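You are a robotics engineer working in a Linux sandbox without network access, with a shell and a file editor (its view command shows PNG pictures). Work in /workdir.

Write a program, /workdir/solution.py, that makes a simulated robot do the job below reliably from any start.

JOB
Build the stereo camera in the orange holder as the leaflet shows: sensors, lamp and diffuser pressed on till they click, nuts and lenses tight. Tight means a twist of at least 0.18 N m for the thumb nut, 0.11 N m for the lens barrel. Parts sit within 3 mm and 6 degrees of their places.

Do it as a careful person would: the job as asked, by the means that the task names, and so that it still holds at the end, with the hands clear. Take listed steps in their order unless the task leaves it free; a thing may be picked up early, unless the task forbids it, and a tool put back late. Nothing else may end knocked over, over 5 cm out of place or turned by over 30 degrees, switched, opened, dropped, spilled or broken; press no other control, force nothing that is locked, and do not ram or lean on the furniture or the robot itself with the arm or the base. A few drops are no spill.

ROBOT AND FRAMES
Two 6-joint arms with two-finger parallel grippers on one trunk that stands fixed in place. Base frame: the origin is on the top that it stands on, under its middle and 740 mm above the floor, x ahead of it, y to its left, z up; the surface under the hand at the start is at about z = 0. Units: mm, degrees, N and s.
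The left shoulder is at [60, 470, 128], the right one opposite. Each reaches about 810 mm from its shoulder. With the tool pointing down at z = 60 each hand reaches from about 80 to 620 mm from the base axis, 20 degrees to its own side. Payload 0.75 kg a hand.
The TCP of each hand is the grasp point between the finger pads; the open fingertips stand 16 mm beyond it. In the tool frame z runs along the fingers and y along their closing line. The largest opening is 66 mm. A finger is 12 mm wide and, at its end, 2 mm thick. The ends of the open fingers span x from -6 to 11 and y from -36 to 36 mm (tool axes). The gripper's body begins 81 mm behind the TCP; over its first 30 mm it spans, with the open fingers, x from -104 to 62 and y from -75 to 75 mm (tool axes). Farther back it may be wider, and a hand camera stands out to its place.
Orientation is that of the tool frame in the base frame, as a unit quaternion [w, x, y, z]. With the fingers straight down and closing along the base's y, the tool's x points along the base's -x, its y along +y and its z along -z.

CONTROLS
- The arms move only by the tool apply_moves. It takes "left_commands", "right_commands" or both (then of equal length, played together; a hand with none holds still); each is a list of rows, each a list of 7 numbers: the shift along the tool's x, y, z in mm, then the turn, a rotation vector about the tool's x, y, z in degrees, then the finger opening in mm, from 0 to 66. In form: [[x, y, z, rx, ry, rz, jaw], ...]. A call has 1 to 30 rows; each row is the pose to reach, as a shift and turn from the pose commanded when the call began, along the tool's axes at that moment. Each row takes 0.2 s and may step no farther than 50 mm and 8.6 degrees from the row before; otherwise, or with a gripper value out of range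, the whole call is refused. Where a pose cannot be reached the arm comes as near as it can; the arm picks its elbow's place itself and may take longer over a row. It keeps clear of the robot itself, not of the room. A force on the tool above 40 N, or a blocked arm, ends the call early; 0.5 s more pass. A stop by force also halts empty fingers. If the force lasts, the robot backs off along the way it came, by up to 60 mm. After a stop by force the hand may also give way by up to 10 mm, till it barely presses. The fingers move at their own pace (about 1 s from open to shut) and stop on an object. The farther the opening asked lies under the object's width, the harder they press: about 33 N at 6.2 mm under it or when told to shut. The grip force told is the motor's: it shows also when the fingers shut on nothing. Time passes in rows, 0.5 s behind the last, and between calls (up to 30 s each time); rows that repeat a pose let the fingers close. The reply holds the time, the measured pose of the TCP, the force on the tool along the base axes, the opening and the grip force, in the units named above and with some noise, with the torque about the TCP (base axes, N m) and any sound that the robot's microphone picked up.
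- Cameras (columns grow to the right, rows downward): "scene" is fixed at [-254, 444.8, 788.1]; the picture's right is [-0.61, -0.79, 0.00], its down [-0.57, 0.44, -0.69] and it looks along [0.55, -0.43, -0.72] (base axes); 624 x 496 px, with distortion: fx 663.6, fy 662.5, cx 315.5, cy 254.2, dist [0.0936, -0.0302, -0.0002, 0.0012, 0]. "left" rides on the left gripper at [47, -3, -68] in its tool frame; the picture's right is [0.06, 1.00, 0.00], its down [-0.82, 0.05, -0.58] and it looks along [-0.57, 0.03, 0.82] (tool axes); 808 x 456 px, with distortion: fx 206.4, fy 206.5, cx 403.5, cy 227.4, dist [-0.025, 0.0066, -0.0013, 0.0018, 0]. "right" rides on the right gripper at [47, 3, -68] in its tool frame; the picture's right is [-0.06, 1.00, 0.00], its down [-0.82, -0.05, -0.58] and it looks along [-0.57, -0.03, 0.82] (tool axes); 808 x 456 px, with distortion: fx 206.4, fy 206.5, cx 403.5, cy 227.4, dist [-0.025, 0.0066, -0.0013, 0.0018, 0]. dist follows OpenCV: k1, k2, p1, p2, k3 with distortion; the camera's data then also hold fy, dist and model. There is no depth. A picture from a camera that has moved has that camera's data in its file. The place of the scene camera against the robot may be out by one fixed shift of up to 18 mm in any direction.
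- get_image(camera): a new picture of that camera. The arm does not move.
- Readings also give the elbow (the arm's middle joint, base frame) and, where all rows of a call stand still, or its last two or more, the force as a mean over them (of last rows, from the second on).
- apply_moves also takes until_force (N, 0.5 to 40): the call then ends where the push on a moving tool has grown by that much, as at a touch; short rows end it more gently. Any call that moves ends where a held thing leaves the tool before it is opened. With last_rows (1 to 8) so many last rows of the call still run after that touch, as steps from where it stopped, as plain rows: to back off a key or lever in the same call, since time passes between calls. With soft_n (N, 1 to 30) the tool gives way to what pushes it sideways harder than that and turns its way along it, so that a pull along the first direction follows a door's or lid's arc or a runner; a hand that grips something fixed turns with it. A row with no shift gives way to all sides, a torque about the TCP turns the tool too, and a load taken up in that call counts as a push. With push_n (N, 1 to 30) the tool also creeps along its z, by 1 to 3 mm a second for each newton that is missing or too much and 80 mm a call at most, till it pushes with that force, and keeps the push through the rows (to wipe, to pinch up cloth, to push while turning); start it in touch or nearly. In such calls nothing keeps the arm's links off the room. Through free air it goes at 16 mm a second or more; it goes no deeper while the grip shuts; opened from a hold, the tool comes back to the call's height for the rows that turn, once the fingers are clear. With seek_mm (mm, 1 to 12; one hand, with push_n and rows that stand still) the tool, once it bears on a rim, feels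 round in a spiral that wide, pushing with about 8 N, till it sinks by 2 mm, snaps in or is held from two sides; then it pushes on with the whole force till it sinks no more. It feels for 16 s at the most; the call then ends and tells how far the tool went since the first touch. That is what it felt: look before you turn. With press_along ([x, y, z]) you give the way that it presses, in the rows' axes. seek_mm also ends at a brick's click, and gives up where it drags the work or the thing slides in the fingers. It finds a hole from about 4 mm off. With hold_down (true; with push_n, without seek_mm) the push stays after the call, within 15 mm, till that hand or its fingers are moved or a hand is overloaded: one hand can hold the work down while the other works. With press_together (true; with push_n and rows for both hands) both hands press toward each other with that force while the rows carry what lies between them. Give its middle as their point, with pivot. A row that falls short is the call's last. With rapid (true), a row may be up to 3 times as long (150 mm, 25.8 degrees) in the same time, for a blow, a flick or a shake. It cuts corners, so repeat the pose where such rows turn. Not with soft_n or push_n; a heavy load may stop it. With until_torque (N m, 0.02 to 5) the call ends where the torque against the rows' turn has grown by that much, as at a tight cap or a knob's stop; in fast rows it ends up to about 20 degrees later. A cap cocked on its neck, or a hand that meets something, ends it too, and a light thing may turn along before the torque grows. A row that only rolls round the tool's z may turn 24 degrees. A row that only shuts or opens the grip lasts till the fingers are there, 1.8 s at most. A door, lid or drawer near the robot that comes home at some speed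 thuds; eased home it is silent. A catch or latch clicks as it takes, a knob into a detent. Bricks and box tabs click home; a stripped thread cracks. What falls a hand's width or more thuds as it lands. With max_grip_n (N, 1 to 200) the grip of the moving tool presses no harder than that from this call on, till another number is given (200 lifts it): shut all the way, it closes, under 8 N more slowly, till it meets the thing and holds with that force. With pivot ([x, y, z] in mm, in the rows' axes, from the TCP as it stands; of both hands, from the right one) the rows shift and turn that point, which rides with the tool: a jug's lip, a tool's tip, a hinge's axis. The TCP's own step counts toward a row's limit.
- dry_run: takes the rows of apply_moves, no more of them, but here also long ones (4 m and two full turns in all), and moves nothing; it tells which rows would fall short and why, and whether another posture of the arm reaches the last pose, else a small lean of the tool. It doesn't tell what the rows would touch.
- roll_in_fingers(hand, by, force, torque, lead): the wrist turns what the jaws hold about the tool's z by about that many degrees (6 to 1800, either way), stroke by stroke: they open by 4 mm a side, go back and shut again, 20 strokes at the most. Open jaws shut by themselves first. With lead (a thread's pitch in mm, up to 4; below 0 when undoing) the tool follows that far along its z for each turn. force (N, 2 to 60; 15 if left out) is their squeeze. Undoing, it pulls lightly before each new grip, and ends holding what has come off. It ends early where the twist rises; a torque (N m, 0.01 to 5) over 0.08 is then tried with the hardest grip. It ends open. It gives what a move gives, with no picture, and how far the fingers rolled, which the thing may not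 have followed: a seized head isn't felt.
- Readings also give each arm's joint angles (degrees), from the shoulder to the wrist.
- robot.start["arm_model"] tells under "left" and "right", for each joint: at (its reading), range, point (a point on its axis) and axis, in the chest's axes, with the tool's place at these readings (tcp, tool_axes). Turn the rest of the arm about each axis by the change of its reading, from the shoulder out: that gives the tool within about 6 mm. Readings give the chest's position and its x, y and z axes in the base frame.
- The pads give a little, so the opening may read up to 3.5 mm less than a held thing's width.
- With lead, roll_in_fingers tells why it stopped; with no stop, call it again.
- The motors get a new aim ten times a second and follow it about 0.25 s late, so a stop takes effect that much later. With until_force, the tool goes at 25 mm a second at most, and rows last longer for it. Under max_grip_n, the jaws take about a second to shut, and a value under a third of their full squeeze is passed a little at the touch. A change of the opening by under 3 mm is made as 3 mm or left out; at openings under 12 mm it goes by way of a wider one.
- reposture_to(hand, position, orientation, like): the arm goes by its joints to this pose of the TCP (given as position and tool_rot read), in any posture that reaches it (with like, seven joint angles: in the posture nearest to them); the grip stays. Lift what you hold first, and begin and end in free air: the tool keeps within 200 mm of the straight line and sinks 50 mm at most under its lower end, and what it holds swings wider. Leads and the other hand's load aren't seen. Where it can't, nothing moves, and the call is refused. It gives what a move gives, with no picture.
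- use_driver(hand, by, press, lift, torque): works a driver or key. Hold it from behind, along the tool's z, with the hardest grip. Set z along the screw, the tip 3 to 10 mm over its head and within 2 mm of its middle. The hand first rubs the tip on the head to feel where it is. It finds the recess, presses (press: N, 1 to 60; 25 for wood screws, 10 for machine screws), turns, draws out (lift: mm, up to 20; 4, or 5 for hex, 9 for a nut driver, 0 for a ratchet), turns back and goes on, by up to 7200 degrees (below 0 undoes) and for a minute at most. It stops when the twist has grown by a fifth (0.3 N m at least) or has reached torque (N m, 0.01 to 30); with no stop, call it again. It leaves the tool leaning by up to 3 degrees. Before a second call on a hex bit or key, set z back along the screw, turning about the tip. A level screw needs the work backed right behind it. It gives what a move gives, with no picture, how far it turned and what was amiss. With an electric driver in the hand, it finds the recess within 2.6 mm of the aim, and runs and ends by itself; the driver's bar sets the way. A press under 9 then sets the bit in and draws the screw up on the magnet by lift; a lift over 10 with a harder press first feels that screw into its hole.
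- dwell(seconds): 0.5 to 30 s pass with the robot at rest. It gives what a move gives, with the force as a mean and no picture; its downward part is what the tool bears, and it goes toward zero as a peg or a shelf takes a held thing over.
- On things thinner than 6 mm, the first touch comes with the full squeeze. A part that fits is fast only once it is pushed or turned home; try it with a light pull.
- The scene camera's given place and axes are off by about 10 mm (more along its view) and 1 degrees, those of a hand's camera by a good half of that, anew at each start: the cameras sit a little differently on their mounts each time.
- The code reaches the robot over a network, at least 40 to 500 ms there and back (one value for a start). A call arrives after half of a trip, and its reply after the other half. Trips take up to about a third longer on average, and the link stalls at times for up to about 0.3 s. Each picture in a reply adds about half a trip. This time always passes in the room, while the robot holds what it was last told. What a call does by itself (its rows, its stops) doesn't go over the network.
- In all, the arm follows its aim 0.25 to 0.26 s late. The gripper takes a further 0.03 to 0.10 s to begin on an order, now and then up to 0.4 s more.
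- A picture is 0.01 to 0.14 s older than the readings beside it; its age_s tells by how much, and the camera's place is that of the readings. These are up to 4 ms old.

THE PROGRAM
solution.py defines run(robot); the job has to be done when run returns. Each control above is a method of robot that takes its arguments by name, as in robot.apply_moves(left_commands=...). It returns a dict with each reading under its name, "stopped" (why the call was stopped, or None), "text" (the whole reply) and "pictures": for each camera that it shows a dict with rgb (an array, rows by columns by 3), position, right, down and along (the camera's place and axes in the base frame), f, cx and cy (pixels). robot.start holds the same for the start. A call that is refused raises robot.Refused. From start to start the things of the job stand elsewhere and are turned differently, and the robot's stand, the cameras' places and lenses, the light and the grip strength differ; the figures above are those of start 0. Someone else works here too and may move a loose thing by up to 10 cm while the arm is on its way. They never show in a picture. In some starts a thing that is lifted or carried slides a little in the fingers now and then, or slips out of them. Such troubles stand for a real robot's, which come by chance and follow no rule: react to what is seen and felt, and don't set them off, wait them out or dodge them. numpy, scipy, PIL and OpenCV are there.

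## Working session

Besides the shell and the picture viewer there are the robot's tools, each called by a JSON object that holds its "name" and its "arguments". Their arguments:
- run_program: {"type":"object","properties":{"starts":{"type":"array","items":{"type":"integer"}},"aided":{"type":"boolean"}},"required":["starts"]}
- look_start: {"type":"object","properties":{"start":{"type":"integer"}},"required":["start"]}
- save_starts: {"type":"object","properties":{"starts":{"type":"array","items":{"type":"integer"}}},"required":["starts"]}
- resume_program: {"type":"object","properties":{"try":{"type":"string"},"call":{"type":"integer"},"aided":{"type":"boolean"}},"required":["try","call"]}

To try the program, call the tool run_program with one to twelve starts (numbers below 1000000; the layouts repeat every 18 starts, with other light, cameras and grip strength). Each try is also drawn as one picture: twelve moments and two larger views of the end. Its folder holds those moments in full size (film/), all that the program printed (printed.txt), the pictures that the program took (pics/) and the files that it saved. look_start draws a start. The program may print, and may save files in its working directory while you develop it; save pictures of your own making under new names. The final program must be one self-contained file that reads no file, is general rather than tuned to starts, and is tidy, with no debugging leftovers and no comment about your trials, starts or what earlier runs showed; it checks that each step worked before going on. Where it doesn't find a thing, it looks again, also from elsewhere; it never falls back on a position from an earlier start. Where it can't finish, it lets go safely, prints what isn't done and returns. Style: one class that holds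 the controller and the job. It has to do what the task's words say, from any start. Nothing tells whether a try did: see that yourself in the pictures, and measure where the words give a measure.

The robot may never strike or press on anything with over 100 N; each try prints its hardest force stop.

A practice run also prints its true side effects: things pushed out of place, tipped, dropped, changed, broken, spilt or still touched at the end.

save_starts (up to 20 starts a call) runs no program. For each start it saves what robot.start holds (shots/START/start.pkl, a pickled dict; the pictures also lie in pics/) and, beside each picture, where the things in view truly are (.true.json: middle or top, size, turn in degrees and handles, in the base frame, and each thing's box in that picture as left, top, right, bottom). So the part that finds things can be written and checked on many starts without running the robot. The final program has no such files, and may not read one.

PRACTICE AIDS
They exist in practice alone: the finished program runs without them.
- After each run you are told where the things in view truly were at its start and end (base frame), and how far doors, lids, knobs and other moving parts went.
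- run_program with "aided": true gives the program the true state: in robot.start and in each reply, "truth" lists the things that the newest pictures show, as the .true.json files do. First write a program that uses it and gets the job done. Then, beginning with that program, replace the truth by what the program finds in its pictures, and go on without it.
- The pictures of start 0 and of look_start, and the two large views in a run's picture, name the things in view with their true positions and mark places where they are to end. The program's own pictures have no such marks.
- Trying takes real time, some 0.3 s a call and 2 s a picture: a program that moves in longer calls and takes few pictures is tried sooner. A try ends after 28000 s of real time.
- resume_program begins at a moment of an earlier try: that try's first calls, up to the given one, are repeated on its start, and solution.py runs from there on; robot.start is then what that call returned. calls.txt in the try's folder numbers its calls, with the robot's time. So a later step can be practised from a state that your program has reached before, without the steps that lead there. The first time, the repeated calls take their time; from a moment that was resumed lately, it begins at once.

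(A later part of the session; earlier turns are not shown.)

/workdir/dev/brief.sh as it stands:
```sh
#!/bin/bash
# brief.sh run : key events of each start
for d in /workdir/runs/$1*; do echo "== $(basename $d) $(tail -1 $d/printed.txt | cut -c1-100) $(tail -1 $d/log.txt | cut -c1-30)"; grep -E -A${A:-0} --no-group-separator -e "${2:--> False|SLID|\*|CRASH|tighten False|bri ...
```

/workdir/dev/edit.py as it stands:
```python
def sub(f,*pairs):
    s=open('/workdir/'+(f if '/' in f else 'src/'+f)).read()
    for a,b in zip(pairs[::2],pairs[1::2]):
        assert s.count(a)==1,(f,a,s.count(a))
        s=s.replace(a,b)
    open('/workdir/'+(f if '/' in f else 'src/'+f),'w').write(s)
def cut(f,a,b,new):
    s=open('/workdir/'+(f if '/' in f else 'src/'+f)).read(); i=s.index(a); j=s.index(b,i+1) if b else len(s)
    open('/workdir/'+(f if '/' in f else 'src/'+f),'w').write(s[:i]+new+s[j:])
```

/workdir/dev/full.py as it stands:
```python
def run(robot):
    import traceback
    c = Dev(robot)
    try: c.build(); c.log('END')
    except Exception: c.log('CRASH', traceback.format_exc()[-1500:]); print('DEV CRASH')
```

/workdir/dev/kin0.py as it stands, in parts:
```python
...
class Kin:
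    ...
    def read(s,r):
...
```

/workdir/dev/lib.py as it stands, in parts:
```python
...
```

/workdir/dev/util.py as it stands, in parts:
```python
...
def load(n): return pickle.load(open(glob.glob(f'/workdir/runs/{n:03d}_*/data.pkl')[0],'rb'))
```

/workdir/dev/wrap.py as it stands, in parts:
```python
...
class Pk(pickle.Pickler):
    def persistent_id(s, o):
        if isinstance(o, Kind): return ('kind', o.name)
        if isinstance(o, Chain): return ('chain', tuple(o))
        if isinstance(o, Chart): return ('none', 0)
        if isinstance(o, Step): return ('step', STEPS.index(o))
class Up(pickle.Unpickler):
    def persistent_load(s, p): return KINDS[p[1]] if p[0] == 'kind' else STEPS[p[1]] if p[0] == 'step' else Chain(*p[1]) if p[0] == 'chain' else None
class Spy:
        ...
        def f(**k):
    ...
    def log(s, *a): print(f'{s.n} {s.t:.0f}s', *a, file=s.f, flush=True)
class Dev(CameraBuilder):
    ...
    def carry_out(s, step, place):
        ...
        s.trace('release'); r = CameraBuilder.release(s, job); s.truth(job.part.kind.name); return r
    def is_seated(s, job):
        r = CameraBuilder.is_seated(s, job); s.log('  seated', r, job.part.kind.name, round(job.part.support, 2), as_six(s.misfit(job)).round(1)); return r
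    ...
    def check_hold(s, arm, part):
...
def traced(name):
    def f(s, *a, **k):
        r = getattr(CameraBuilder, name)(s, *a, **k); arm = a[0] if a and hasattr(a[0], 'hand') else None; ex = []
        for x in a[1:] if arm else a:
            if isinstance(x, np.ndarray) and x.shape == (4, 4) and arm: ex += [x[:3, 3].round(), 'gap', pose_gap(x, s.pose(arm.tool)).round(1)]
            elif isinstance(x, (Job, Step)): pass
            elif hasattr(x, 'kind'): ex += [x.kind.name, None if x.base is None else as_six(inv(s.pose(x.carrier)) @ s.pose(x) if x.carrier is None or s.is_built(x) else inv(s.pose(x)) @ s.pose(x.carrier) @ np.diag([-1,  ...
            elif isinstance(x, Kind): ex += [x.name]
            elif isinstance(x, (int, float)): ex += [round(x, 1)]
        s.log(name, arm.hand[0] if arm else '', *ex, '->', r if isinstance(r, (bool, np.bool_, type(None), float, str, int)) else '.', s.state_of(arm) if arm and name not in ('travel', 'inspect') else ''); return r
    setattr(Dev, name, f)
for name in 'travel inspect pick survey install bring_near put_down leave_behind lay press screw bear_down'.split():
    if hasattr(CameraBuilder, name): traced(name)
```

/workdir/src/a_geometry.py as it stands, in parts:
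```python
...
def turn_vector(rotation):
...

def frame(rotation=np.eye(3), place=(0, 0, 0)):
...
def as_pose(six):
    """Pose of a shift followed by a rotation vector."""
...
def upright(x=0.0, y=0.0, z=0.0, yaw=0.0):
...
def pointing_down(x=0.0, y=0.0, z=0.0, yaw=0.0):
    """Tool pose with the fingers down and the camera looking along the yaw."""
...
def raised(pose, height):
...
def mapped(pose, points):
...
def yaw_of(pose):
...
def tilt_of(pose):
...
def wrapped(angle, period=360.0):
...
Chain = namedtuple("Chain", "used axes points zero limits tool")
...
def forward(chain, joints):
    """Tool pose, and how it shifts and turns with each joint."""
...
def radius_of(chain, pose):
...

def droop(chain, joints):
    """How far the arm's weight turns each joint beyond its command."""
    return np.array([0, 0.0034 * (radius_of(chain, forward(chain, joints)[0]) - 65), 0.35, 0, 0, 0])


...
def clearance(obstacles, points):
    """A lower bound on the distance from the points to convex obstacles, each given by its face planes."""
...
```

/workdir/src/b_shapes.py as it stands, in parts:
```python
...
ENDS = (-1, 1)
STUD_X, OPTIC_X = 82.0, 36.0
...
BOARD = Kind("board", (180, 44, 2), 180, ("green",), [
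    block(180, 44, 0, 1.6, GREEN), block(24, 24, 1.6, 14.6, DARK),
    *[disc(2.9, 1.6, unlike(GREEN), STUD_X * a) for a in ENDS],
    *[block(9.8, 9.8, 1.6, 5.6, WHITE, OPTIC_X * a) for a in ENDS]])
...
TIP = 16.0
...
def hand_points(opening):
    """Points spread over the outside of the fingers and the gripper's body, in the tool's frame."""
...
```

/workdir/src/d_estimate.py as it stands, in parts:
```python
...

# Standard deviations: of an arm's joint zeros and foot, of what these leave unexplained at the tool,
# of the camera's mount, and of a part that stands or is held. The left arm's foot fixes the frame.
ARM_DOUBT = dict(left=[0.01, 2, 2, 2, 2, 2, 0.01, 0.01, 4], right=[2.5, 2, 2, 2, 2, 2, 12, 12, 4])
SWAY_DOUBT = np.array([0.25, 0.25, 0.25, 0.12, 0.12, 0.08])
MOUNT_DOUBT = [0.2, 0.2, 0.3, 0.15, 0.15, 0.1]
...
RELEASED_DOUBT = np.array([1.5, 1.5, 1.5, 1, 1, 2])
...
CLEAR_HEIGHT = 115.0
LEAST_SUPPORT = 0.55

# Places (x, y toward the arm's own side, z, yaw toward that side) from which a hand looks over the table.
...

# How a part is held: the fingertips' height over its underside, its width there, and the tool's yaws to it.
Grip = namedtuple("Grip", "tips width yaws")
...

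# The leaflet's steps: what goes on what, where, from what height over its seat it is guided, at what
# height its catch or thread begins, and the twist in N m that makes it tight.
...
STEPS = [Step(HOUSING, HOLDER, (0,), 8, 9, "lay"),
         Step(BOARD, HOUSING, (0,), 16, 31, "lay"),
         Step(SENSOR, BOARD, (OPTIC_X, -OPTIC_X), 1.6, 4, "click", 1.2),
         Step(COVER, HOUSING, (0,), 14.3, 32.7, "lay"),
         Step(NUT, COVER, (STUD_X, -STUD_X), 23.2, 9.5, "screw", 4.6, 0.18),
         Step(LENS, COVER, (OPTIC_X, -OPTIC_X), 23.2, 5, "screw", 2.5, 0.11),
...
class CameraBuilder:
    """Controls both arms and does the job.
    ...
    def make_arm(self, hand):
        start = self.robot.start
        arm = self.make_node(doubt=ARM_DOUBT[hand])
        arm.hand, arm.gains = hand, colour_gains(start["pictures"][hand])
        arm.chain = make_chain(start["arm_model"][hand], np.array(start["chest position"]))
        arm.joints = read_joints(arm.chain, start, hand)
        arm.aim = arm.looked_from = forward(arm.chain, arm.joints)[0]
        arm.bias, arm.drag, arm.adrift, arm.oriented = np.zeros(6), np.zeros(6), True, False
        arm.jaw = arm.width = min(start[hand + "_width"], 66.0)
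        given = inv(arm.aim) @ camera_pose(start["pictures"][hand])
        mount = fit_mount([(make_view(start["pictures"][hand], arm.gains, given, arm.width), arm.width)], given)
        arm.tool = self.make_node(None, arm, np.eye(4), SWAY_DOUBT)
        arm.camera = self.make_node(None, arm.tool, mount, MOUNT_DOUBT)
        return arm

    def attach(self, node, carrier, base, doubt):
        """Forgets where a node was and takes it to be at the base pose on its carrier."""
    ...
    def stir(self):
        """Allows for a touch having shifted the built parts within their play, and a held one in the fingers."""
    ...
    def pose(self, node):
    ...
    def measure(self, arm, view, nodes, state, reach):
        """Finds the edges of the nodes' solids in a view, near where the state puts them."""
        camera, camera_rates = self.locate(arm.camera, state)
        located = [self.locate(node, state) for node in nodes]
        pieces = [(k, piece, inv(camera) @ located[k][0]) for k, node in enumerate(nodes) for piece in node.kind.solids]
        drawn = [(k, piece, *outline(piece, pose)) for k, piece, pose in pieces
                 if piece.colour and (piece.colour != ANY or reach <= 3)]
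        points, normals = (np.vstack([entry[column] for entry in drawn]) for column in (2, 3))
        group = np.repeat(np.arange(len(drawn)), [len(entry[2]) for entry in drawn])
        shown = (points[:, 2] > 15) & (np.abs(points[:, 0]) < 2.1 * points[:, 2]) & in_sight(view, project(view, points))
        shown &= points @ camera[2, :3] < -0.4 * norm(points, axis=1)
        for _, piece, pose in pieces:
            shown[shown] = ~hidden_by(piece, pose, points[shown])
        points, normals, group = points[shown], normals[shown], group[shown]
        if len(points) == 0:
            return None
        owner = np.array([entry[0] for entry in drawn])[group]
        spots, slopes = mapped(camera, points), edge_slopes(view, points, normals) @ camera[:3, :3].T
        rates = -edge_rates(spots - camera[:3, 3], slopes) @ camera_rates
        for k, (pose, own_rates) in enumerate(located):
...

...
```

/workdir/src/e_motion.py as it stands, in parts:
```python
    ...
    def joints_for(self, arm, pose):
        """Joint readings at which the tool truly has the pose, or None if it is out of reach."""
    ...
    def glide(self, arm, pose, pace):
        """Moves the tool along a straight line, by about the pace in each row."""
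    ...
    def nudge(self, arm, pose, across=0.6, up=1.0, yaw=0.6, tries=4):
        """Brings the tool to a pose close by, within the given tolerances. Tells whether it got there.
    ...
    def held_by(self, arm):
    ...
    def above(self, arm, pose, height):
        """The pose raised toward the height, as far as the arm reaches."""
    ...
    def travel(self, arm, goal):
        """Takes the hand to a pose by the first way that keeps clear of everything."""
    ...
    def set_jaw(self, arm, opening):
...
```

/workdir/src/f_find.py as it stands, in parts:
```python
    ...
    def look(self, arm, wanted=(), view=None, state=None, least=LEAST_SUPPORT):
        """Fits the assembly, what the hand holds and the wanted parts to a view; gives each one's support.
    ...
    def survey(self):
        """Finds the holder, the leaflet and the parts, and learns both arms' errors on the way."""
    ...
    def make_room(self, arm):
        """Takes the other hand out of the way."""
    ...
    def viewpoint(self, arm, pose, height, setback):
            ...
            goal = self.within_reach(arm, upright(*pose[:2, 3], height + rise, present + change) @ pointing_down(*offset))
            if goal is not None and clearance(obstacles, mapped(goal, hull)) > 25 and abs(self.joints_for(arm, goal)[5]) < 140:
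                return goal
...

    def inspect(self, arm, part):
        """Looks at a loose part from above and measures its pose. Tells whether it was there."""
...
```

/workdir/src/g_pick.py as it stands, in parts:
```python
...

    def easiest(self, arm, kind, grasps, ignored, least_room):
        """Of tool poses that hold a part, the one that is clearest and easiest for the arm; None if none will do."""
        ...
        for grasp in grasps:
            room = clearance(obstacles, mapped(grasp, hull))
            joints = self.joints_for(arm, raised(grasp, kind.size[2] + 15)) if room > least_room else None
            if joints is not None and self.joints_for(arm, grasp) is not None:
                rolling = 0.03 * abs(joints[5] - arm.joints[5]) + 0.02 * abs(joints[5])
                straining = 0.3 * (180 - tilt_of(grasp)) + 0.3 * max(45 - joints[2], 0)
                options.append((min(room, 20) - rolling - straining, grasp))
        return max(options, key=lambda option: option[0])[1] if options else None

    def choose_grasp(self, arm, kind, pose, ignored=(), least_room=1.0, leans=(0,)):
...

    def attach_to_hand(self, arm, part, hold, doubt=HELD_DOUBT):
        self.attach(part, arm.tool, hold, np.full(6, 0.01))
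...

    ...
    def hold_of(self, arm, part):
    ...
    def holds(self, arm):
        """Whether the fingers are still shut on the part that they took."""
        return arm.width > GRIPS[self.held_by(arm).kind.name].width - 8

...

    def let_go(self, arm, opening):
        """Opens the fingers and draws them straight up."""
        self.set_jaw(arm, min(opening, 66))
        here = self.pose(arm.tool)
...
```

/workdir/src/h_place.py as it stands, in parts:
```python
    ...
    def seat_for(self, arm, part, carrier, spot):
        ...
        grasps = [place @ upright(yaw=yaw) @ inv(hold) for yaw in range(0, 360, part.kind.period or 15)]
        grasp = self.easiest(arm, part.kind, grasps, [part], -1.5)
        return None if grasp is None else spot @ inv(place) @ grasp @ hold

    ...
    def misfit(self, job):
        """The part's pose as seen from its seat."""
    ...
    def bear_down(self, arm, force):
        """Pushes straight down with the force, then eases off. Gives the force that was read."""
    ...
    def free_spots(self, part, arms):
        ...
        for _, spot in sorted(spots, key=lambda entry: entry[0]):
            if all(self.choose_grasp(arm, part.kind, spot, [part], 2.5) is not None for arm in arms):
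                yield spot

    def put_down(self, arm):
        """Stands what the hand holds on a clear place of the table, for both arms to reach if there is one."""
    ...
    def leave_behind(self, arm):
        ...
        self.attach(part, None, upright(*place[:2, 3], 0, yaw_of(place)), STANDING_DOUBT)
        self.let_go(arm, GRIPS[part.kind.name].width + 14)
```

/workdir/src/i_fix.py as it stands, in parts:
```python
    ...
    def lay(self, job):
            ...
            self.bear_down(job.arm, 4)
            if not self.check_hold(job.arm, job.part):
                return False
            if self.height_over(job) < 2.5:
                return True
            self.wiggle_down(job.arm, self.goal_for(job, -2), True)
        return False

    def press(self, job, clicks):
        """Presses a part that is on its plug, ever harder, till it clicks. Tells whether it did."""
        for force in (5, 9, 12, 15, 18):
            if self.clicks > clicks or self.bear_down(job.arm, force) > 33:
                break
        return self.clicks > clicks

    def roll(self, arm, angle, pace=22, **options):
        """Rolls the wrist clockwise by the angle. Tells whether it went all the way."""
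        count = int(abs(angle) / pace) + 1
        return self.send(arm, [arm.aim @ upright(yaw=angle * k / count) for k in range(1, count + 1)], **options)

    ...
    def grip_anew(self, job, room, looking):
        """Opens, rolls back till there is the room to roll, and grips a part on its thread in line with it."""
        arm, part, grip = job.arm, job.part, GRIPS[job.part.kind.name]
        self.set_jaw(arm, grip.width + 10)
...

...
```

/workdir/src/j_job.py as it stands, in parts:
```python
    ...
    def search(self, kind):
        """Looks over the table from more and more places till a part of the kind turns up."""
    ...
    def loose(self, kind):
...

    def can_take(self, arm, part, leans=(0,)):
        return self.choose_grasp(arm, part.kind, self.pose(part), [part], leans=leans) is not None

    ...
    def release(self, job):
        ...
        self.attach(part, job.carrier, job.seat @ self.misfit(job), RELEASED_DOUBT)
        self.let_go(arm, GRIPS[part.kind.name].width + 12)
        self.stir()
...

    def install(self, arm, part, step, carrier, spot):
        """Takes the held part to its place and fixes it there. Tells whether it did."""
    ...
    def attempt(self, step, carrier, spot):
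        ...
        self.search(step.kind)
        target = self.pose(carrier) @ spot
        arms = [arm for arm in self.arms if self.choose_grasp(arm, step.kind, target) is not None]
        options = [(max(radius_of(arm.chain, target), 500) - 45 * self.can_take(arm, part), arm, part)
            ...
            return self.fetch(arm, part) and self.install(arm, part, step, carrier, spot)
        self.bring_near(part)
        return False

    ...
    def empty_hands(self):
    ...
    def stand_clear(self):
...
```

View /workdir/v/a.png

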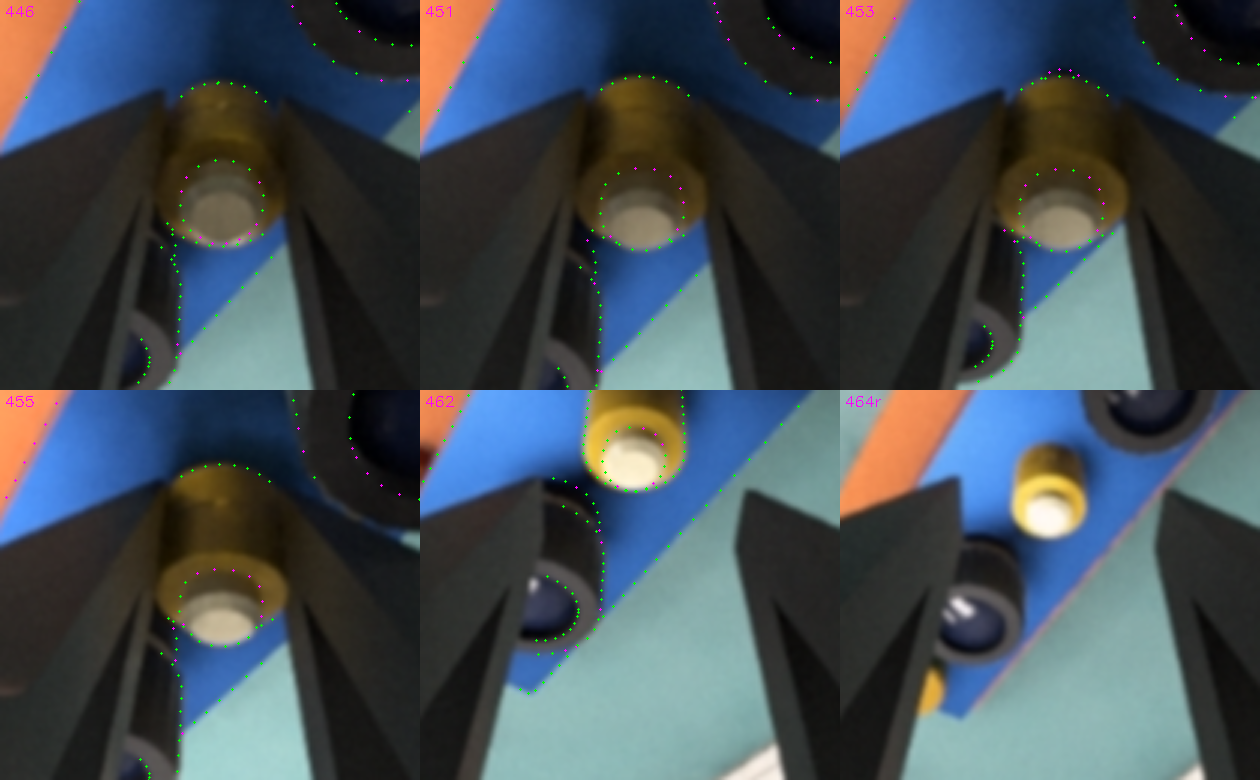

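```bash
cd /workdir
python3 - <<'E'
import sys; sys.path.insert(0,'dev')
from edit import *
sub('a_geometry.py','''def droop(chain, joints):''','''def elbow_room(chain, pose):
    """How far the gripper's flanks and the wrist are from meeting the arm's own shoulder."""
    flanks = mapped(pose, np.array([[0, 33, -60], [0, -33, -60], [-10, 0, -230]]))
    return norm((flanks - chain.points[0])[:, :2], axis=1).min() - (163 if pose[2, 3] < 110 else 90)


def droop(chain, joints):''')
cut('d_estimate.py','# How a part is held',"# The leaflet's steps",'''# How a part is held: the fingertips' height over its underside, its width there, the tool's yaws and
# leans to it, and the place along it. Spare grips only serve to move a part that is hard to get at.
Grip = namedtuple("Grip", "tips width yaws leans x", defaults=((0,), 0))
ALL_ROUND = range(0, 360, 15)
LEANS = (0, 8, -8, 15, -15, 22, -22, 30, -30)
GRIPS = dict(housing=Grip(3.2, 54, (0, 180)), board=Grip(4.5, 24, (90, 270)), sensor=Grip(3.5, 21.5, (0, 90, 180, 270)),
             cover=Grip(6, 54, (0, 180)), nut=Grip(3.2, 24.5, ALL_ROUND), lens=Grip(13, 27, ALL_ROUND),
             lamp=Grip(4, 17.5, ALL_ROUND), diffuser=Grip(3.2, 18, ALL_ROUND))
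SPARE_GRIPS = dict(housing=[Grip(6, 6, (90, 270), LEANS, OPTIC_X * a) for a in ENDS],
                   cover=[Grip(24.5, 16, ALL_ROUND, LEANS, OPTIC_X * a) for a in ENDS])

''')
cut('g_pick.py','    def easiest','    def attach_to_hand','''    def easiest(self, arm, part, grip, grasps, least_room):
        """Of tool poses that hold a part, the one that is clearest and easiest for the arm; None if none will do."""
        obstacles, hull, options = self.obstacles([part]), hand_points(min(grip.width + 14, 66)), []
        for grasp in grasps:
            room = min(clearance(obstacles, mapped(grasp, hull)), elbow_room(arm.chain, grasp))
            joints = self.joints_for(arm, raised(grasp, part.kind.size[2] + 15)) if room > least_room else None
            if joints is not None and self.joints_for(arm, grasp) is not None:
                rolling = 0.03 * abs(joints[5] - arm.joints[5]) + 0.02 * abs(joints[5])
                straining = 0.3 * (180 - tilt_of(grasp)) + 0.3 * max(45 - joints[2], 0)
                options.append((min(room, 20) - rolling - straining, grasp))
        return max(options, key=lambda option: option[0])[1] if options else None

    def choose_grasp(self, arm, part, grip, pose, least_room=1.0):
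        """The best tool pose for a grip on a part that has the pose, or None if the arm has none."""
        grasps = [pose @ pointing_down(grip.x, 0, grip.tips + 0.1 * abs(lean), yaw) @ as_pose([0, 0, 0, 0, lean, 0]) @ upright(z=-TIP)
                  for yaw, lean in itertools.product(grip.yaws, grip.leans)]
        return self.easiest(arm, part, grip, grasps, least_room)

    def pick(self, arm, part, grip):
        """Takes a part that was just measured off the table. Tells whether the hand holds it."""
        grasp = self.choose_grasp(arm, part, grip, self.pose(part))
        if grasp is None:
            return False
        on_part, rise = inv(self.pose(part)) @ grasp, part.kind.size[2] + 12 if part.kind is not BOARD else 25
        arm.grip, arm.jaw = grip, min(grip.width + 14, 66)
        if not self.travel(arm, raised(grasp, rise)):
            return False
        if not self.look(arm, [part]):
            return False
        grasp = self.pose(part) @ on_part
        self.nudge(arm, raised(grasp, rise), across=1.5, up=5, yaw=2, tries=2)
        self.glide(arm, raised(grasp, 0.5), pace=6)
        if self.nudge(arm, grasp, across=1.0, up=1.3, yaw=1.5, tries=3) or self.nudge(arm, grasp, across=1.8, up=2.3, yaw=3):
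            self.set_jaw(arm, 0)
        if not -4.5 < arm.width - grip.width < 2.5:
            self.let_go(arm)
            return False
        hold, planned = self.hold_of(arm, part), inv(on_part)
        pitch = turn_vector(hold[:3, :3] @ on_part[:3, :3])[1]
        self.attach_to_hand(arm, part, as_pose([hold[0, 3], planned[1, 3], hold[2, 3], 0, pitch, 0]) @ frame(planned[:3, :3]))
        self.glide(arm, self.above(arm, self.pose(arm.tool), 60), pace=8)
        return True

''')
sub('g_pick.py','arm.width > GRIPS[self.held_by(arm).kind.name].width - 8','arm.width > max(arm.grip.width - 8, 1)',
 'def let_go(self, arm, opening):','def let_go(self, arm):','min(opening, 66)','min(arm.grip.width + 13, 66)')
sub('f_find.py','clearance(obstacles, mapped(goal, hull)) > 25 and abs(self.joints_for(arm, goal)[5]) < 140:','''abs(self.joints_for(arm, goal)[5]) < 140 and min(
                    clearance(obstacles, mapped(goal, hull)), elbow_room(arm.chain, goal)) > 25:''')
sub('h_place.py','self.easiest(arm, part.kind, grasps, [part], -1.5)','self.easiest(arm, part, arm.grip, grasps, -1.5)',
 'self.choose_grasp(arm, part.kind, spot, [part], 2.5)','self.choose_grasp(arm, part, GRIPS[part.kind.name], spot, 2.5)',
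 'self.let_go(arm, GRIPS[part.kind.name].width + 14)','self.let_go(arm)')
sub('i_fix.py','arm, part, grip = job.arm, job.part, GRIPS[job.part.kind.name]','arm, part, grip = job.arm, job.part, job.arm.grip')
cut('j_job.py','    def can_take','    def is_seated','''    def can_take(self, arm, part, grip):
        return self.choose_grasp(arm, part, grip, self.pose(part)) is not None

    def fetch(self, arm, part, grips):
        """Measures a loose part and takes it by the first of the grips that will do. Tells whether it did."""
        self.make_room(arm)
        arm.jaw = 66
        grip = self.inspect(arm, part) and next((grip for grip in grips if self.can_take(arm, part, grip)), None)
        return bool(grip) and self.pick(arm, part, grip)

    def bring_near(self, part):
        """Moves a part to where both arms can take it straight from above."""
        grips = [GRIPS[part.kind.name]._replace(leans=LEANS), *SPARE_GRIPS.get(part.kind.name, [])]
        arms = sorted(self.arms, key=lambda arm: radius_of(arm.chain, self.pose(part)))
        arm = next((arm for grip in grips for arm in arms if self.can_take(arm, part, grip)), arms[0])
        if self.fetch(arm, part, grips):
            self.put_down(arm)

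''')
sub('j_job.py','self.let_go(arm, GRIPS[part.kind.name].width + 12)','self.let_go(arm)')
cut('j_job.py','        target = self.pose(carrier) @ spot\n','        self.bring_near(part)','''        target, grip = self.pose(carrier) @ spot, GRIPS[step.kind.name]
        options = [(max(radius_of(arm.chain, target), 500) - 45 * self.can_take(arm, part, grip), arm, part)
                   for arm, part in itertools.product(self.arms, self.loose(step.kind))
                   if self.choose_grasp(arm, part, grip, target) is not None]
        if not options:
            return False
        _, arm, part = min(options, key=lambda option: option[0] + 0.01 * radius_of(option[1].chain, target))
        if self.can_take(arm, part, grip):
            return self.fetch(arm, part, [grip]) and self.install(arm, part, step, carrier, spot)
''')
sub('d_estimate.py','arm.bias, arm.drag, arm.adrift, arm.oriented = np.zeros(6), np.zeros(6), True, False','arm.bias, arm.drag, arm.adrift, arm.oriented, arm.grip = np.zeros(6), np.zeros(6), True, False, None')
sub('dev/wrap.py',"        if isinstance(o, Step): return","        if isinstance(o, Grip): return ('grip', tuple(o))\n        if isinstance(o, Step): return","Chain(*p[1]) if p[0] == 'chain' else None","Chain(*p[1]) if p[0] == 'chain' else Grip(*p[1]) if p[0] == 'grip' else None",
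"elif isinstance(x, (Job, Step)): pass","elif isinstance(x, (Job, Step)): pass\n            elif isinstance(x, Grip): ex += [f'grip{x.width}/{len(x.leans)}']")
E
cat > dev/exp21.py <<'E'
def run(robot):
    import traceback
    c = Dev(robot)
    try:
        c.survey()
        for part in c.parts:
            if part.base is None: c.search(part.kind)
        for part in c.parts:
            if part.base is None: c.log('UNSEEN', part.kind.name); continue
            r = min(radius_of(a.chain, c.pose(part)) for a in c.arms)
            plain = [c.can_take(a, part, GRIPS[part.kind.name]) for a in c.arms]
            c.log('PART', part.kind.name, round(r), plain)
            if not any(plain): c.bring_near(part); c.empty_hands()
            elif r < 230:
                a = c.arms[plain.index(True)]
                if c.fetch(a, part, [GRIPS[part.kind.name]]): c.put_down(a)
        c.stand_clear()
    except Exception: c.log('CRASH', traceback.format_exc()[-1500:]); print('DEV CRASH')
E
./build.sh dev/wrap.py dev/exp21.py
```

```text
(no output)
```

{"name": "run_program", "arguments": {"starts": [65,70,54,14], "aided": true}}

```text
start 65: the program ran to its end; ended at 176 s after 67 calls; force stops 0; side effects: none; picture: runs/032_start65/film.png
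truly, at the start (base frame, mm): camera housing middle [83.0, 328.0, 24.0], turned -173.0 degrees; camera board middle [260.0, 427.0, 8.0], turned 112.0 degrees; camera cover middle [391.0, -186.0, 15.0], turned -157.0 degrees; image sensor middle [375.0, 469.0, 7.0], turned -152.0 degrees; thumb nut middle [239.0, -272.0, 6.0], turned 71.0 degrees; lens barrel middle [174.0, -226.0, 14.0], turned 133.0 degrees; image sensor middle [150.0, 159.0, 7.0], turned -44.0 degrees; thumb nut middle [267.0, -29.0, 6.0], turned 50.0 degrees; lens barrel middle [140.0, 63.0, 14.0], turned 33.0 degrees; lamp diffuser middle [155.0, -8.0, 8.0], turned -169.0 degrees; camera leaflet middle [464.0, 134.0, 133.0], turned -93.0 degrees
truly, at the end (base frame, mm): camera housing middle [171.0, -89.0, 24.0], turned -30.0 degrees; camera board middle [320.0, 1.0, 8.0], turned -90.0 degrees; camera cover middle [391.0, -186.0, 15.0], turned -157.0 degrees; thumb nut middle [239.0, -272.0, 6.0], turned 71.0 degrees; lens barrel middle [174.0, -226.0, 14.0], turned 133.0 degrees; image sensor middle [150.0, 159.0, 7.0], turned -44.0 degrees; thumb nut middle [267.0, -29.0, 6.0], turned 50.0 degrees; lens barrel middle [140.0, 63.0, 14.0], turned 33.0 degrees; lamp diffuser middle [155.0, -8.0, 8.0], turned -169.0 degrees; camera leaflet middle [464.0, 134.0, 133.0], turned -93.0 degrees

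start 70: the program ran to its end; ended at 131 s after 54 calls; force stops 0; side effects: none; picture: runs/032_start70/film.png
truly, at the start (base frame, mm): camera housing middle [200.0, 381.0, 24.0], turned 90.0 degrees; camera board middle [210.0, 78.0, 8.0], turned -14.0 degrees; camera cover middle [393.0, -333.0, 15.0], turned 58.0 degrees; image sensor middle [521.0, 381.0, 7.0], turned -133.0 degrees; thumb nut middle [454.0, 100.0, 6.0], turned -19.0 degrees; lens barrel middle [188.0, -44.0, 14.0], turned 133.0 degrees; image sensor middle [459.0, 367.0, 7.0], turned 5.0 degrees; thumb nut middle [248.0, -303.0, 6.0], turned 93.0 degrees; lens barrel middle [468.0, -19.0, 14.0], turned 162.0 degrees; fill lamp middle [309.0, -79.0, 11.0], turned 69.0 degrees; lamp diffuser middle [473.0, -144.0, 8.0], turned 145.0 degrees; camera leaflet middle [640.0, 34.0, 133.0], turned -91.0 degrees
truly, at the end (base frame, mm): camera housing middle [145.0, 7.0, 24.0], turned 178.0 degrees; camera board middle [210.0, 78.0, 8.0], turned -14.0 degrees; camera cover middle [393.0, -333.0, 15.0], turned 58.0 degrees; image sensor middle [521.0, 381.0, 7.0], turned -133.0 degrees; thumb nut middle [454.0, 100.0, 6.0], turned -19.0 degrees; lens barrel middle [188.0, -44.0, 14.0], turned 133.0 degrees; image sensor middle [459.0, 367.0, 7.0], turned 5.0 degrees; thumb nut middle [248.0, -303.0, 6.0], turned 93.0 degrees; lens barrel middle [282.0, -12.0, 14.0], turned 160.0 degrees; fill lamp middle [309.0, -79.0, 11.0], turned 69.0 degrees; lamp diffuser middle [473.0, -144.0, 8.0], turned 145.0 degrees

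start 54: the program ran to its end; ended at 154 s after 64 calls; force stops 0; side effects: none; picture: runs/032_start54/film.png
truly, at the start (base frame, mm): camera housing middle [132.0, 188.0, 24.0], turned -130.0 degrees; camera board middle [311.0, 212.0, 8.0], turned -56.0 degrees; camera cover middle [376.0, -246.0, 15.0], turned -85.0 degrees; image sensor middle [412.0, 130.0, 7.0], turned 37.0 degrees; thumb nut middle [227.0, -75.0, 6.0], turned -1.0 degrees; lens barrel middle [178.0, -365.0, 14.0], turned 51.0 degrees; image sensor middle [462.0, 266.0, 7.0], turned 33.0 degrees; thumb nut middle [227.0, -468.0, 6.0], turned -120.0 degrees; lens barrel middle [415.0, -78.0, 14.0], turned -175.0 degrees; fill lamp middle [462.0, -1.0, 11.0], turned 164.0 degrees; lamp diffuser middle [206.0, -128.0, 8.0], turned -179.0 degrees; camera leaflet middle [589.0, -20.0, 133.0], turned -90.0 degrees
truly, at the end (base frame, mm): camera housing middle [132.0, 188.0, 24.0], turned -130.0 degrees; camera board middle [311.0, 212.0, 8.0], turned -56.0 degrees; camera cover middle [376.0, -246.0, 15.0], turned -85.0 degrees; image sensor middle [412.0, 130.0, 7.0], turned 37.0 degrees; thumb nut middle [227.0, -75.0, 6.0], turned -1.0 degrees; lens barrel middle [242.0, 0.0, 14.0], turned 19.0 degrees; image sensor middle [462.0, 266.0, 7.0], turned 33.0 degrees; thumb nut middle [181.0, 0.0, 6.0], turned -46.0 degrees; lens barrel middle [415.0, -78.0, 14.0], turned -175.0 degrees; fill lamp middle [210.0, 3.0, 11.0], turned 149.0 degrees; lamp diffuser middle [206.0, -128.0, 8.0], turned -179.0 degrees

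start 14: the program ran to its end; ended at 113 s after 51 calls; force stops 0; side effects: none; picture: runs/032_start14/film.png
truly, at the start (base frame, mm): camera housing middle [45.0, 179.0, 24.0], turned -89.0 degrees; camera board middle [235.0, 359.0, 8.0], turned 16.0 degrees; camera cover middle [330.0, -23.0, 15.0], turned 97.0 degrees; image sensor middle [312.0, 108.0, 7.0], turned 134.0 degrees; thumb nut middle [268.0, -199.0, 6.0], turned -21.0 degrees; lens barrel middle [231.0, -475.0, 14.0], turned -95.0 degrees; image sensor middle [230.0, 189.0, 7.0], turned -45.0 degrees; thumb nut middle [178.0, -34.0, 6.0], turned -30.0 degrees; lens barrel middle [137.0, -355.0, 14.0], turned -50.0 degrees; lamp diffuser middle [343.0, -228.0, 8.0], turned -33.0 degrees; camera leaflet middle [489.0, -20.0, 133.0], turned -90.0 degrees
truly, at the end (base frame, mm): camera housing middle [45.0, 179.0, 24.0], turned -89.0 degrees; camera board middle [154.0, 82.0, 8.0], turned 92.0 degrees; camera cover middle [330.0, -23.0, 15.0], turned 97.0 degrees; image sensor middle [312.0, 108.0, 7.0], turned 134.0 degrees; thumb nut middle [268.0, -199.0, 6.0], turned -21.0 degrees; lens barrel middle [231.0, -475.0, 14.0], turned -95.0 degrees; image sensor middle [230.0, 189.0, 7.0], turned -45.0 degrees; thumb nut middle [178.0, -34.0, 6.0], turned -30.0 degrees; lens barrel middle [160.0, -82.0, 14.0], turned -97.0 degrees; fill lamp middle [131.0, -190.0, 11.0], turned -59.0 degrees; lamp diffuser middle [343.0, -228.0, 8.0], turned -33.0 degrees
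```

```bash
cd /workdir && N=40 W=170 dev/brief.sh 032 'PART|pick|bring_near|put_down|\*|SLID|UNSEEN|CRASH|-> False'
```

```text
== 032_start14  51 113s travel r [ 230. -400. 
14 24s PART housing 296 [True, False]
14 24s PART board 209 [True, False]
22 49s pick l board [  0.   -0.7  21.6  -0.1  -0.1 -90. ] grip24/1 -> True F[ 2. -3. -1.] w23.0 g27.1
30 67s put_down l -> None F[ 0. -1.  0.] w36.9 g0.0
30 67s PART sensor 449 [True, False]
30 67s PART sensor 337 [True, False]
30 67s PART cover 517 [True, True]
30 67s PART nut 342 [False, True]
30 67s PART nut 446 [True, True]
30 67s PART lens 173 [False, True]
33 77s PART lens 132 [False, False]
40 90s pick r lens [  6.4  -3.7  30.2   7.8  29.2 -29.3] grip27/9 -> True F[-0.  1. -3.] w26.7 g27.1
47 105s put_down r -> None F[-1.  0. -0.] w39.8 g0.1
47 105s bring_near  lens [151.4 -90.2   0.    0.    0.   44.9] -> None 
47 105s PART lamp 285 [False, True]
47 105s PART diffuser 373 [False, True]
== 032_start54  64 154s travel r [ 230. -400. 
14 28s PART housing 288 [True, False]
14 28s PART board 355 [True, False]
14 28s PART sensor 489 [True, False]
14 28s PART sensor 451 [True, False]
14 28s PART cover 389 [False, True]
14 28s PART nut 428 [True, True]
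14 28s PART nut 170 [False, True]
25 60s pick r nut [  0.   -0.7  19.3  -0.1  -0.1 -90. ] grip24.5/1 -> True F[ 2. -1.  0.] w25.0 g32.4
32 78s put_down r -> None F[-0. -1. -1.] w37.8 g0.0
32 78s PART lens 529 [False, True]
32 78s PART lens 157 [False, False]
39 95s pick r lens [  5.4  -3.1  30.7   5.7  21.4 -29.6] grip27/9 -> True F[ 1.  3. -2.] w26.9 g32.2
46 112s put_down r -> None F[-2. -3. -2.] w39.8 g0.0
46 112s bring_near  lens [240.9  -0.2   0.    0.    0.   44.7] -> None 
46 112s PART lamp 619 [False, False]
53 128s pick r lamp [ -4.6   1.2  21.4  -1.9 -14.7 -14.9] grip17.5/9 -> True F[-7. -9. -3.] w16.8 g32.0
60 145s put_down r -> None F[1. 8. 2.] w30.8 g0.2
60 145s bring_near  lamp [209.6   1.6   0.    0.    0.   15.2] -> None 
60 145s PART diffuser 372 [False, True]
== 032_start65  67 175s travel r [ 230. -400. 
30 69s PART housing 142 [False, False]
39 95s pick l housing [-36.   -8.7  22.9  23.5  23.5 -87.8] grip6/9 -> True F[-0.  0. -4.] w5.5 g25.4
47 120s put_down l -> None F[ 2. -7.  2.] w19.4 g0.0
47 120s bring_near  housing [166.3 -90.8   0.    0.    0.  150.6] -> None 
47 120s PART board 198 [True, False]
54 138s pick l board [  0.    0.1  21.3   0.    0.  -90. ] grip24/1 -> True F[-0.  0. -2.] w23.0 g25.0
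62 161s put_down l -> None F[ 3. -5.  2.] w37.0 g0.1
62 161s PART sensor 307 [True, False]
62 161s PART sensor 324 [True, False]
62 161s PART cover 429 [False, True]
62 161s PART nut 483 [True, True]
62 161s PART nut 263 [False, True]
62 161s PART lens 267 [False, True]
62 161s PART lens 409 [True, True]
62 161s PART lamp 323 [False, True]
62 161s PART diffuser 468 [True, True]
== 032_start70  54 131s travel r [ 230. -400. 
14 27s PART housing 168 [False, False]
24 58s pick l housing [ -7.2   0.   20.1 -46.6   0.  173.9] grip54/9 -> True F[ 1. -1. -3.] w53.8 g29.8
26 65s   SLID True [ 0.7  0.   0.3  0.2  6.9 -0.7] w 53.8
31 76s put_down l -> None F[ 2. -4.  1.] w65.9 g0.1
31 76s bring_near  housing [165.5  13.9   0.    0.    0.  179.9] -> None 
31 76s PART board 416 [True, True]
31 76s PART sensor 415 [True, False]
31 76s PART sensor 477 [True, False]
31 76s PART cover 395 [False, True]
31 76s PART nut 543 [True, False]
31 76s PART nut 280 [False, True]
31 76s PART lens 630 [False, False]
43 106s pick r lens [  4.4   0.   29.5  23.4  -0.  178.5] grip27/9 -> True F[-8. -9. -2.] w26.2 g29.9
50 122s put_down r -> None F[1. 2. 0.] w40.3 g0.0
50 122s bring_near  lens [299.5  -0.1   0.    0.    0.  179.9] -> None 
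50 122s PART lens 462 [True, True]
50 122s PART lamp 491 [False, True]
50 122s PART diffuser 556 [False, True]
```

```bash
cd /workdir && cat > dev/feet.py <<'E'
import sys,re; sys.path.insert(0,'dev')
from lib import *
exec(open('dev/wrap.py').read().split('class Spy')[0])
for d in sorted(glob.glob('runs/02[67]_*')):
    ms=sorted([f for f in glob.glob(d+'/[0-9]*.pkl')],key=lambda f:int(f.split('/')[-1][:-4]))
    if len(ms)<5: continue
    S=Up(open(ms[-1],'rb')).load(); c=CameraBuilder.__new__(CameraBuilder); c.__dict__.update(S)
    T=pickle.load(open(sorted(glob.glob(d+'/fit*.pkl'))[-1],'rb'))['truth']; t=[t for t in T if 'housing' in t['name'] or 'cover' in t['name']][0]
    h=c.pose(c.parts[0]); dy=wrapped(t['yaw']-yaw_of(h),180)
    G=upright(*t['centre'][:2],0,dy)@upright(*-h[:2,3])
    sd=np.sqrt(np.diag(c.doubt))
    print(d[5:],'L',c.state[c.arms[0].slot].round(1),'R',c.state[c.arms[1].slot].round(1),'sd',sd[c.arms[1].slot][6:8].round(1),'dyaw',round(dy,1),'true feet',*[(mapped(G,a.chain.points[0]+c.state[a.slot][6:])-a.chain.points[0])[:2].round() for a in c.arms])
E
python3 dev/feet.py
```

```text
026_start1 L [-0.   0.1  0.  -0.  -2.2 -1.4 -0.   0.   0.5] R [-0.1 -0.1  0.1  0.8 -1.1  2.   4.8 -2.8  0.1] sd [1.1 0.8] dyaw 0.1 true feet [-8.  1.] [-2. -2.]
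026_start40 L [ 0.   0.  -0.1 -2.6 -0.4 -2.4 -0.  -0.  -1. ] R [ 0.6 -0.   0.2  0.2 -0.6  1.1 13.9  1.2  1.1] sd [0.6 0.3] dyaw -0.5 true feet [-4. -4.] [ 3. -3.]
026_start41 L [ 0.   0.1 -0.4 -2.8  0.1 -1.  -0.  -0.  -1.6] R [ 0.8 -0.1  0.3  0.  -1.2  0.7 11.8  2.1  0.4] sd [0.7 0.3] dyaw -0.9 true feet [-3.  0.] [-5.  2.]
026_start43 L [-0.   0.2 -0.3 -0.5  2.4 -1.5  0.   0.  -0.7] R [ -0.9   0.   -0.2   2.9  -2.1   0.8 -15.1  -2.8  -0.1] sd [1.  1.2] dyaw 0.3 true feet [ 5. -5.] [-5. -8.]
027_start54 L [ 0.  -0.1 -0.2 -1.1  0.4  2.1 -0.   0.  -0.5] R [-0.8  0.5 -0.5  3.   1.5 -2.6  7.8 -2.5  1.1] sd [0.9 0.5] dyaw -0.2 true feet [-1. -0.] [ 3. -3.]
027_start57 L [-0.  -0.  -0.1  0.1 -0.2  0.   0.   0.  -0.2] R [-0.1 -0.1 -0.2 -0.  -0.2  0.2 -1.5 -1.1 -1.1] sd [0.6 0.4] dyaw 0.3 true feet [-3.  1.] [0. 0.]
027_start60 L [-0.  -0.   0.2  2.6  1.4  1.5  0.   0.   0.7] R [ -0.3   0.3   0.3  -1.2   0.4   0.3 -14.4  -2.6   1.1] sd [0.8 0.5] dyaw 0.6 true feet [7. 6.] [2. 3.]
027_start62 L [-0.  -0.2  0.2  2.   1.7 -1.   0.   0.  -0.5] R [  0.1   0.4   0.2  -2.4   0.9   0.3 -13.8  -1.1   2.6] sd [0.6 0.4] dyaw 1.0 true feet [5. 1.] [ 8. -0.]
027_start64 L [ 0.   0.3 -0.1 -1.9  0.1  5.7 -0.  -0.  -0.1] R [ 0.9  0.2 -0.  -1.2 -0.3 -3.8  8.3  1.3  1.1] sd [0.6 0.3] dyaw -0.4 true feet [-2. -1.] [-1.  1.]
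027_start66 L [ 0.   0.5 -0.3 -0.1 -0.2 -2.8 -0.  -0.   1.7] R [ 0.8  0.1  0.  -2.4 -0.3  1.   1.5  0.6  0.1] sd [0.7 0.4] dyaw 0.1 true feet [-3. -3.] [ 0. -2.]
```

```bash
cd /workdir && grep -E "^(3[0-9]) " runs/032_start14/log.txt | cut -c1-190; grep -E "^(1[5-9]|2[0-5]) " runs/032_start54/log.txt | cut -c1-190;  grep -E "^(3[2-9]|4[0-3]) " runs/032_start70/log.txt | cut -c1-190
```

```text
30 67s leave_behind l -> None F[ 0. -1.  0.] w36.9 g0.0
30 67s put_down l -> None F[ 0. -1.  0.] w36.9 g0.0
30 67s PART sensor 449 [True, False]
30 67s PART sensor 337 [True, False]
30 67s PART cover 517 [True, True]
30 67s PART nut 342 [False, True]
30 67s PART nut 446 [True, True]
30 67s PART lens 173 [False, True]
31 74s travel l [230. 400. 190.] gap [-0.6 -0.   1.2 -0.1 -0.   0.3] -> True 
32 77s travel r [ 218. -483.  115.] gap [-0.3  0.9 -0.3  0.  -0.2 -0.2] -> True 
33 77s   fit r d [ 0.8 -1.   1.  -0.2  0.1  0.1] hold:1.00 lens:0.99
33 77s inspect r lens [ 214.4 -482.4   -0.     0.     0.  -177.8] -> True 
33 77s PART lens 132 [False, False]
34 81s travel r [ 131. -377.  115.] gap [ 0.6  0.2  0.7 -0.  -0.1  0. ] -> True 
35 81s   fit r d [-1.7 -0.2  0.6  0.1  0.2 -0. ] hold:0.98 lens:0.93
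35 81s inspect r lens [ 122.3 -363.2    0.    -0.     0.    91.1] -> True 
36 84s travel r [ 126. -356.   70.] gap [-0.9 -1.5  0.3 -0.2  0.2 -0.1] -> True 
37 84s   fit r d [-0.6 -1.3  0.   0.1  0.  -0. ] lens:0.98
15 38s travel l [230. 400. 190.] gap [ 0.1  1.2 -0.8  0.2 -0.2  0.2] -> True 
17 47s travel r [ 215. -472.  115.] gap [-0.4 -0.1  1.2  0.1 -0.1  0. ] -> True 
18 47s   fit r d [ 0.7 -0.9  1.3  0.   0.  -0. ] hold:0.67 nut:0.93
18 47s inspect r nut [ 231.1 -471.5   -0.    -0.     0.    86.3] -> True 
19 50s travel r [ 231. -472.   43.] gap [-1.5 -0.6 -0.8  0.2 -0.   0.1] -> True 
20 50s   fit r d [-1.6  0.4 -0.2  0.3  0.1 -0.2] nut:0.96
25 60s pick r nut [  0.   -0.7  19.3  -0.1  -0.1 -90. ] grip24.5/1 -> True F[ 2. -1.  0.] w25.0 g32.4
32 83s travel l [230. 400. 190.] gap [ 0.9  0.9  2.9 -0.2 -0.  -0.1] -> True 
33 87s travel r [451. -28. 115.] gap [ 1.3  0.7 -4.4  0.   0.2 -0. ] -> True 
34 87s   fit r d [-0.5  2.3  0.4  0.1 -0.1 -0.1] hold:0.90 lens:0.93
34 87s inspect r lens [ 486.    -4.4   -0.     0.    -0.  -176.3] -> True 
35 93s travel r [482.  -5.  70.] gap [-0.4 -0.4 -9.3 -0.9  0.4  0. ] -> True 
36 93s   fit r d [ 0.8 -0.1 -0.2 -0.1  0.1 -0.2] hold:0.96 lens:0.91
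43 106s pick r lens [  4.4   0.   29.5  23.4  -0.  178.5] grip27/9 -> True F[-8. -9. -2.] w26.2 g29.9
```

```bash
cd /workdir && python3 - <<'E'
import sys; sys.path.insert(0,'dev')
from edit import *
cut('a_geometry.py','def elbow_room','def droop','''def shoulder_room(chain, joints):
    """How far the gripper's flanks and the wrist are from meeting the arm's own shoulder."""
    pose = forward(chain, joints)[0]
    flanks = mapped(pose, np.array([[0, 33, -60], [0, -33, -60], [-10, 0, -230]]))
    return norm((flanks - chain.points[0])[:, :2], axis=1).min() - (163 if pose[2, 3] < 110 else 90)


''')
cut('g_pick.py','            room = min(clearance','        return max(options','''            room = clearance(obstacles, mapped(grasp, hull))
            joints = self.joints_for(arm, grasp) if room > least_room else None
            lifted = None if joints is None else self.joints_for(arm, raised(grasp, part.kind.size[2] + 15))
            if lifted is not None and shoulder_room(arm.chain, joints) > 0:
                rolling = 0.03 * abs(joints[5] - arm.joints[5]) + 0.02 * abs(joints[5])
                straining = 0.3 * (180 - tilt_of(grasp)) + 0.3 * max(45 - lifted[2], 0)
                options.append((min(room, shoulder_room(arm.chain, joints), 20) - rolling - straining, grasp))
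''')
cut('f_find.py','            if goal is not None and abs(self.joints_for','        return None\n\n    def inspect','''            if goal is not None and clearance(obstacles, mapped(goal, hull)) > 25:
                joints = self.joints_for(arm, goal)
                if abs(joints[5]) < 140 and shoulder_room(arm.chain, joints) > 10:
                    return goal
''')
cut('d_estimate.py','# Standard deviations','SWAY_DOUBT','''# Standard deviations: of an arm's joint zeros and foot, of what these leave unexplained at the tool,
# of the camera's mount, and of a part that stands or is held.
ARM_DOUBT = [1, 1.5, 1.5, 2.5, 2, 2.5, 6, 6, 3]
''')
sub('d_estimate.py','ARM_DOUBT[hand]','ARM_DOUBT')
cut('d_estimate.py','# How a part is held',"# The leaflet's steps",'''# How a part is held: the fingertips' height over its underside, its width there, the tool's yaws and
# leans to it, the place along it, and how far it lies from the wrist's axis toward the middle of the
# pads. Spare grips only serve to move a part that is hard to get at.
Grip = namedtuple("Grip", "tips width yaws leans x inset", defaults=((0,), 0, 3))
ALL_ROUND = range(0, 360, 15)
LEANS = (0, 8, -8, 15, -15, 22, -22, 30, -30)
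GRIPS = dict(housing=Grip(3.2, 54, (0, 180)), board=Grip(4.5, 24, (90, 270)), sensor=Grip(3.5, 21.5, (0, 90, 180, 270)),
             cover=Grip(6, 54, (0, 180)), nut=Grip(3.2, 24.5, ALL_ROUND, inset=0), lens=Grip(13, 27, ALL_ROUND, inset=0),
             lamp=Grip(4, 17.5, ALL_ROUND), diffuser=Grip(3.2, 18, ALL_ROUND))
SPARE_GRIPS = dict(housing=[Grip(6, 6, (90, 270), LEANS, OPTIC_X * a) for a in ENDS],
                   cover=[Grip(24.5, 16, ALL_ROUND, LEANS, OPTIC_X * a) for a in ENDS])

''')
sub('g_pick.py','''        grasps = [pose @ pointing_down(grip.x, 0, grip.tips + 0.1 * abs(lean), yaw) @ as_pose([0, 0, 0, 0, lean, 0]) @ upright(z=-TIP)
                  for yaw, lean in itertools.product(grip.yaws, grip.leans)]''','''        grasps = [pose @ pointing_down(grip.x, 0, grip.tips + 0.1 * abs(lean), yaw) @ as_pose([0, 0, 0, 0, lean, 0])
                  @ upright(-grip.inset, 0, -TIP) for yaw, lean in itertools.product(grip.yaws, grip.leans)]''')
E
grep -h "MARK task 9" runs/027_start{60,64,66}/log.txt
cat > dev/exp22.py <<'E'
def run(robot):
    import traceback
    MARKS = {k: v for k, v in (l.split() for l in open('/workdir/dev/marks.txt'))}
    c = Dev(robot, MARKS[os.getcwd().split('start')[-1]])
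    for a in c.arms: a.grip = getattr(a, 'grip', None)
    try:
        for step, place in [(t, p) for t in STEPS for p in t.places][c.task:c.task + int(MARKS.get('n', 99))]:
            if not c.carry_out(step, place): break
        c.stand_clear(); c.log('END', c.faults)
    except Exception: c.log('CRASH', traceback.format_exc()[-1500:]); print('DEV CRASH')
E
for s in 60 64 66; do echo $s 027_start$s/$(grep -h "MARK task 9" runs/027_start$s/log.txt | cut -d' ' -f1).pkl; done > dev/marks.txt; cat dev/marks.txt; ./build.sh dev/wrap.py dev/exp22.py
```

```text
429 873s MARK task 9 lamp
413 917s MARK task 9 lamp
432 862s MARK task 9 lamp
60 027_start60/429.pkl
64 027_start64/413.pkl
66 027_start66/432.pkl
```

```bash
cd /workdir && python3 - <<'E'
import sys; sys.path.insert(0,'dev')
from edit import *
sub('i_fix.py','''                break
        return self.clicks > clicks
''','''                break
        self.check_hold(job.arm, job.part)
        return self.clicks > clicks

    def level(self, job):
        """Presses with the shut fingers on top of a part that went on askew, so that it sits flat."""
        arm, part = job.arm, job.part
        top = mapped(self.pose(job.carrier) @ job.seat, np.array([0, 0, part.kind.size[2] + 1]))
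        touch = pointing_down(*top, yaw_of(self.pose(arm.tool))) @ upright(-arm.grip.inset, 0, -TIP)
        self.set_jaw(arm, 0)
        self.glide(arm, raised(touch, 6), pace=5)
        if self.nudge(arm, raised(touch, 6), across=1.2, up=2.5, yaw=5):
            self.glide(arm, raised(touch, -1.5), pace=2)
            self.bear_down(arm, 9)
        self.glide(arm, raised(touch, 12), pace=4)
        self.let_go(arm)
        self.attach(part, job.carrier, job.seat, RELEASED_DOUBT)
''')
sub('j_job.py','''        self.let_go(arm)
        self.stir()
''','''        self.let_go(arm)
        if job.step.fixing == "click" and tilt_of(self.misfit(job)) > LEVEL:
            self.level(job)
        self.stir()
''')
sub('d_estimate.py','LEAST_SUPPORT = 0.55','LEAST_SUPPORT = 0.55\nLEVEL = 2.0')
sub('dev/wrap.py','lay press screw','lay press level screw')
E
(echo "LEVEL = -1"; cat dev/full.py) > dev/exp23.py; ./build.sh dev/wrap.py dev/exp23.py
```

```text
(no output)
```

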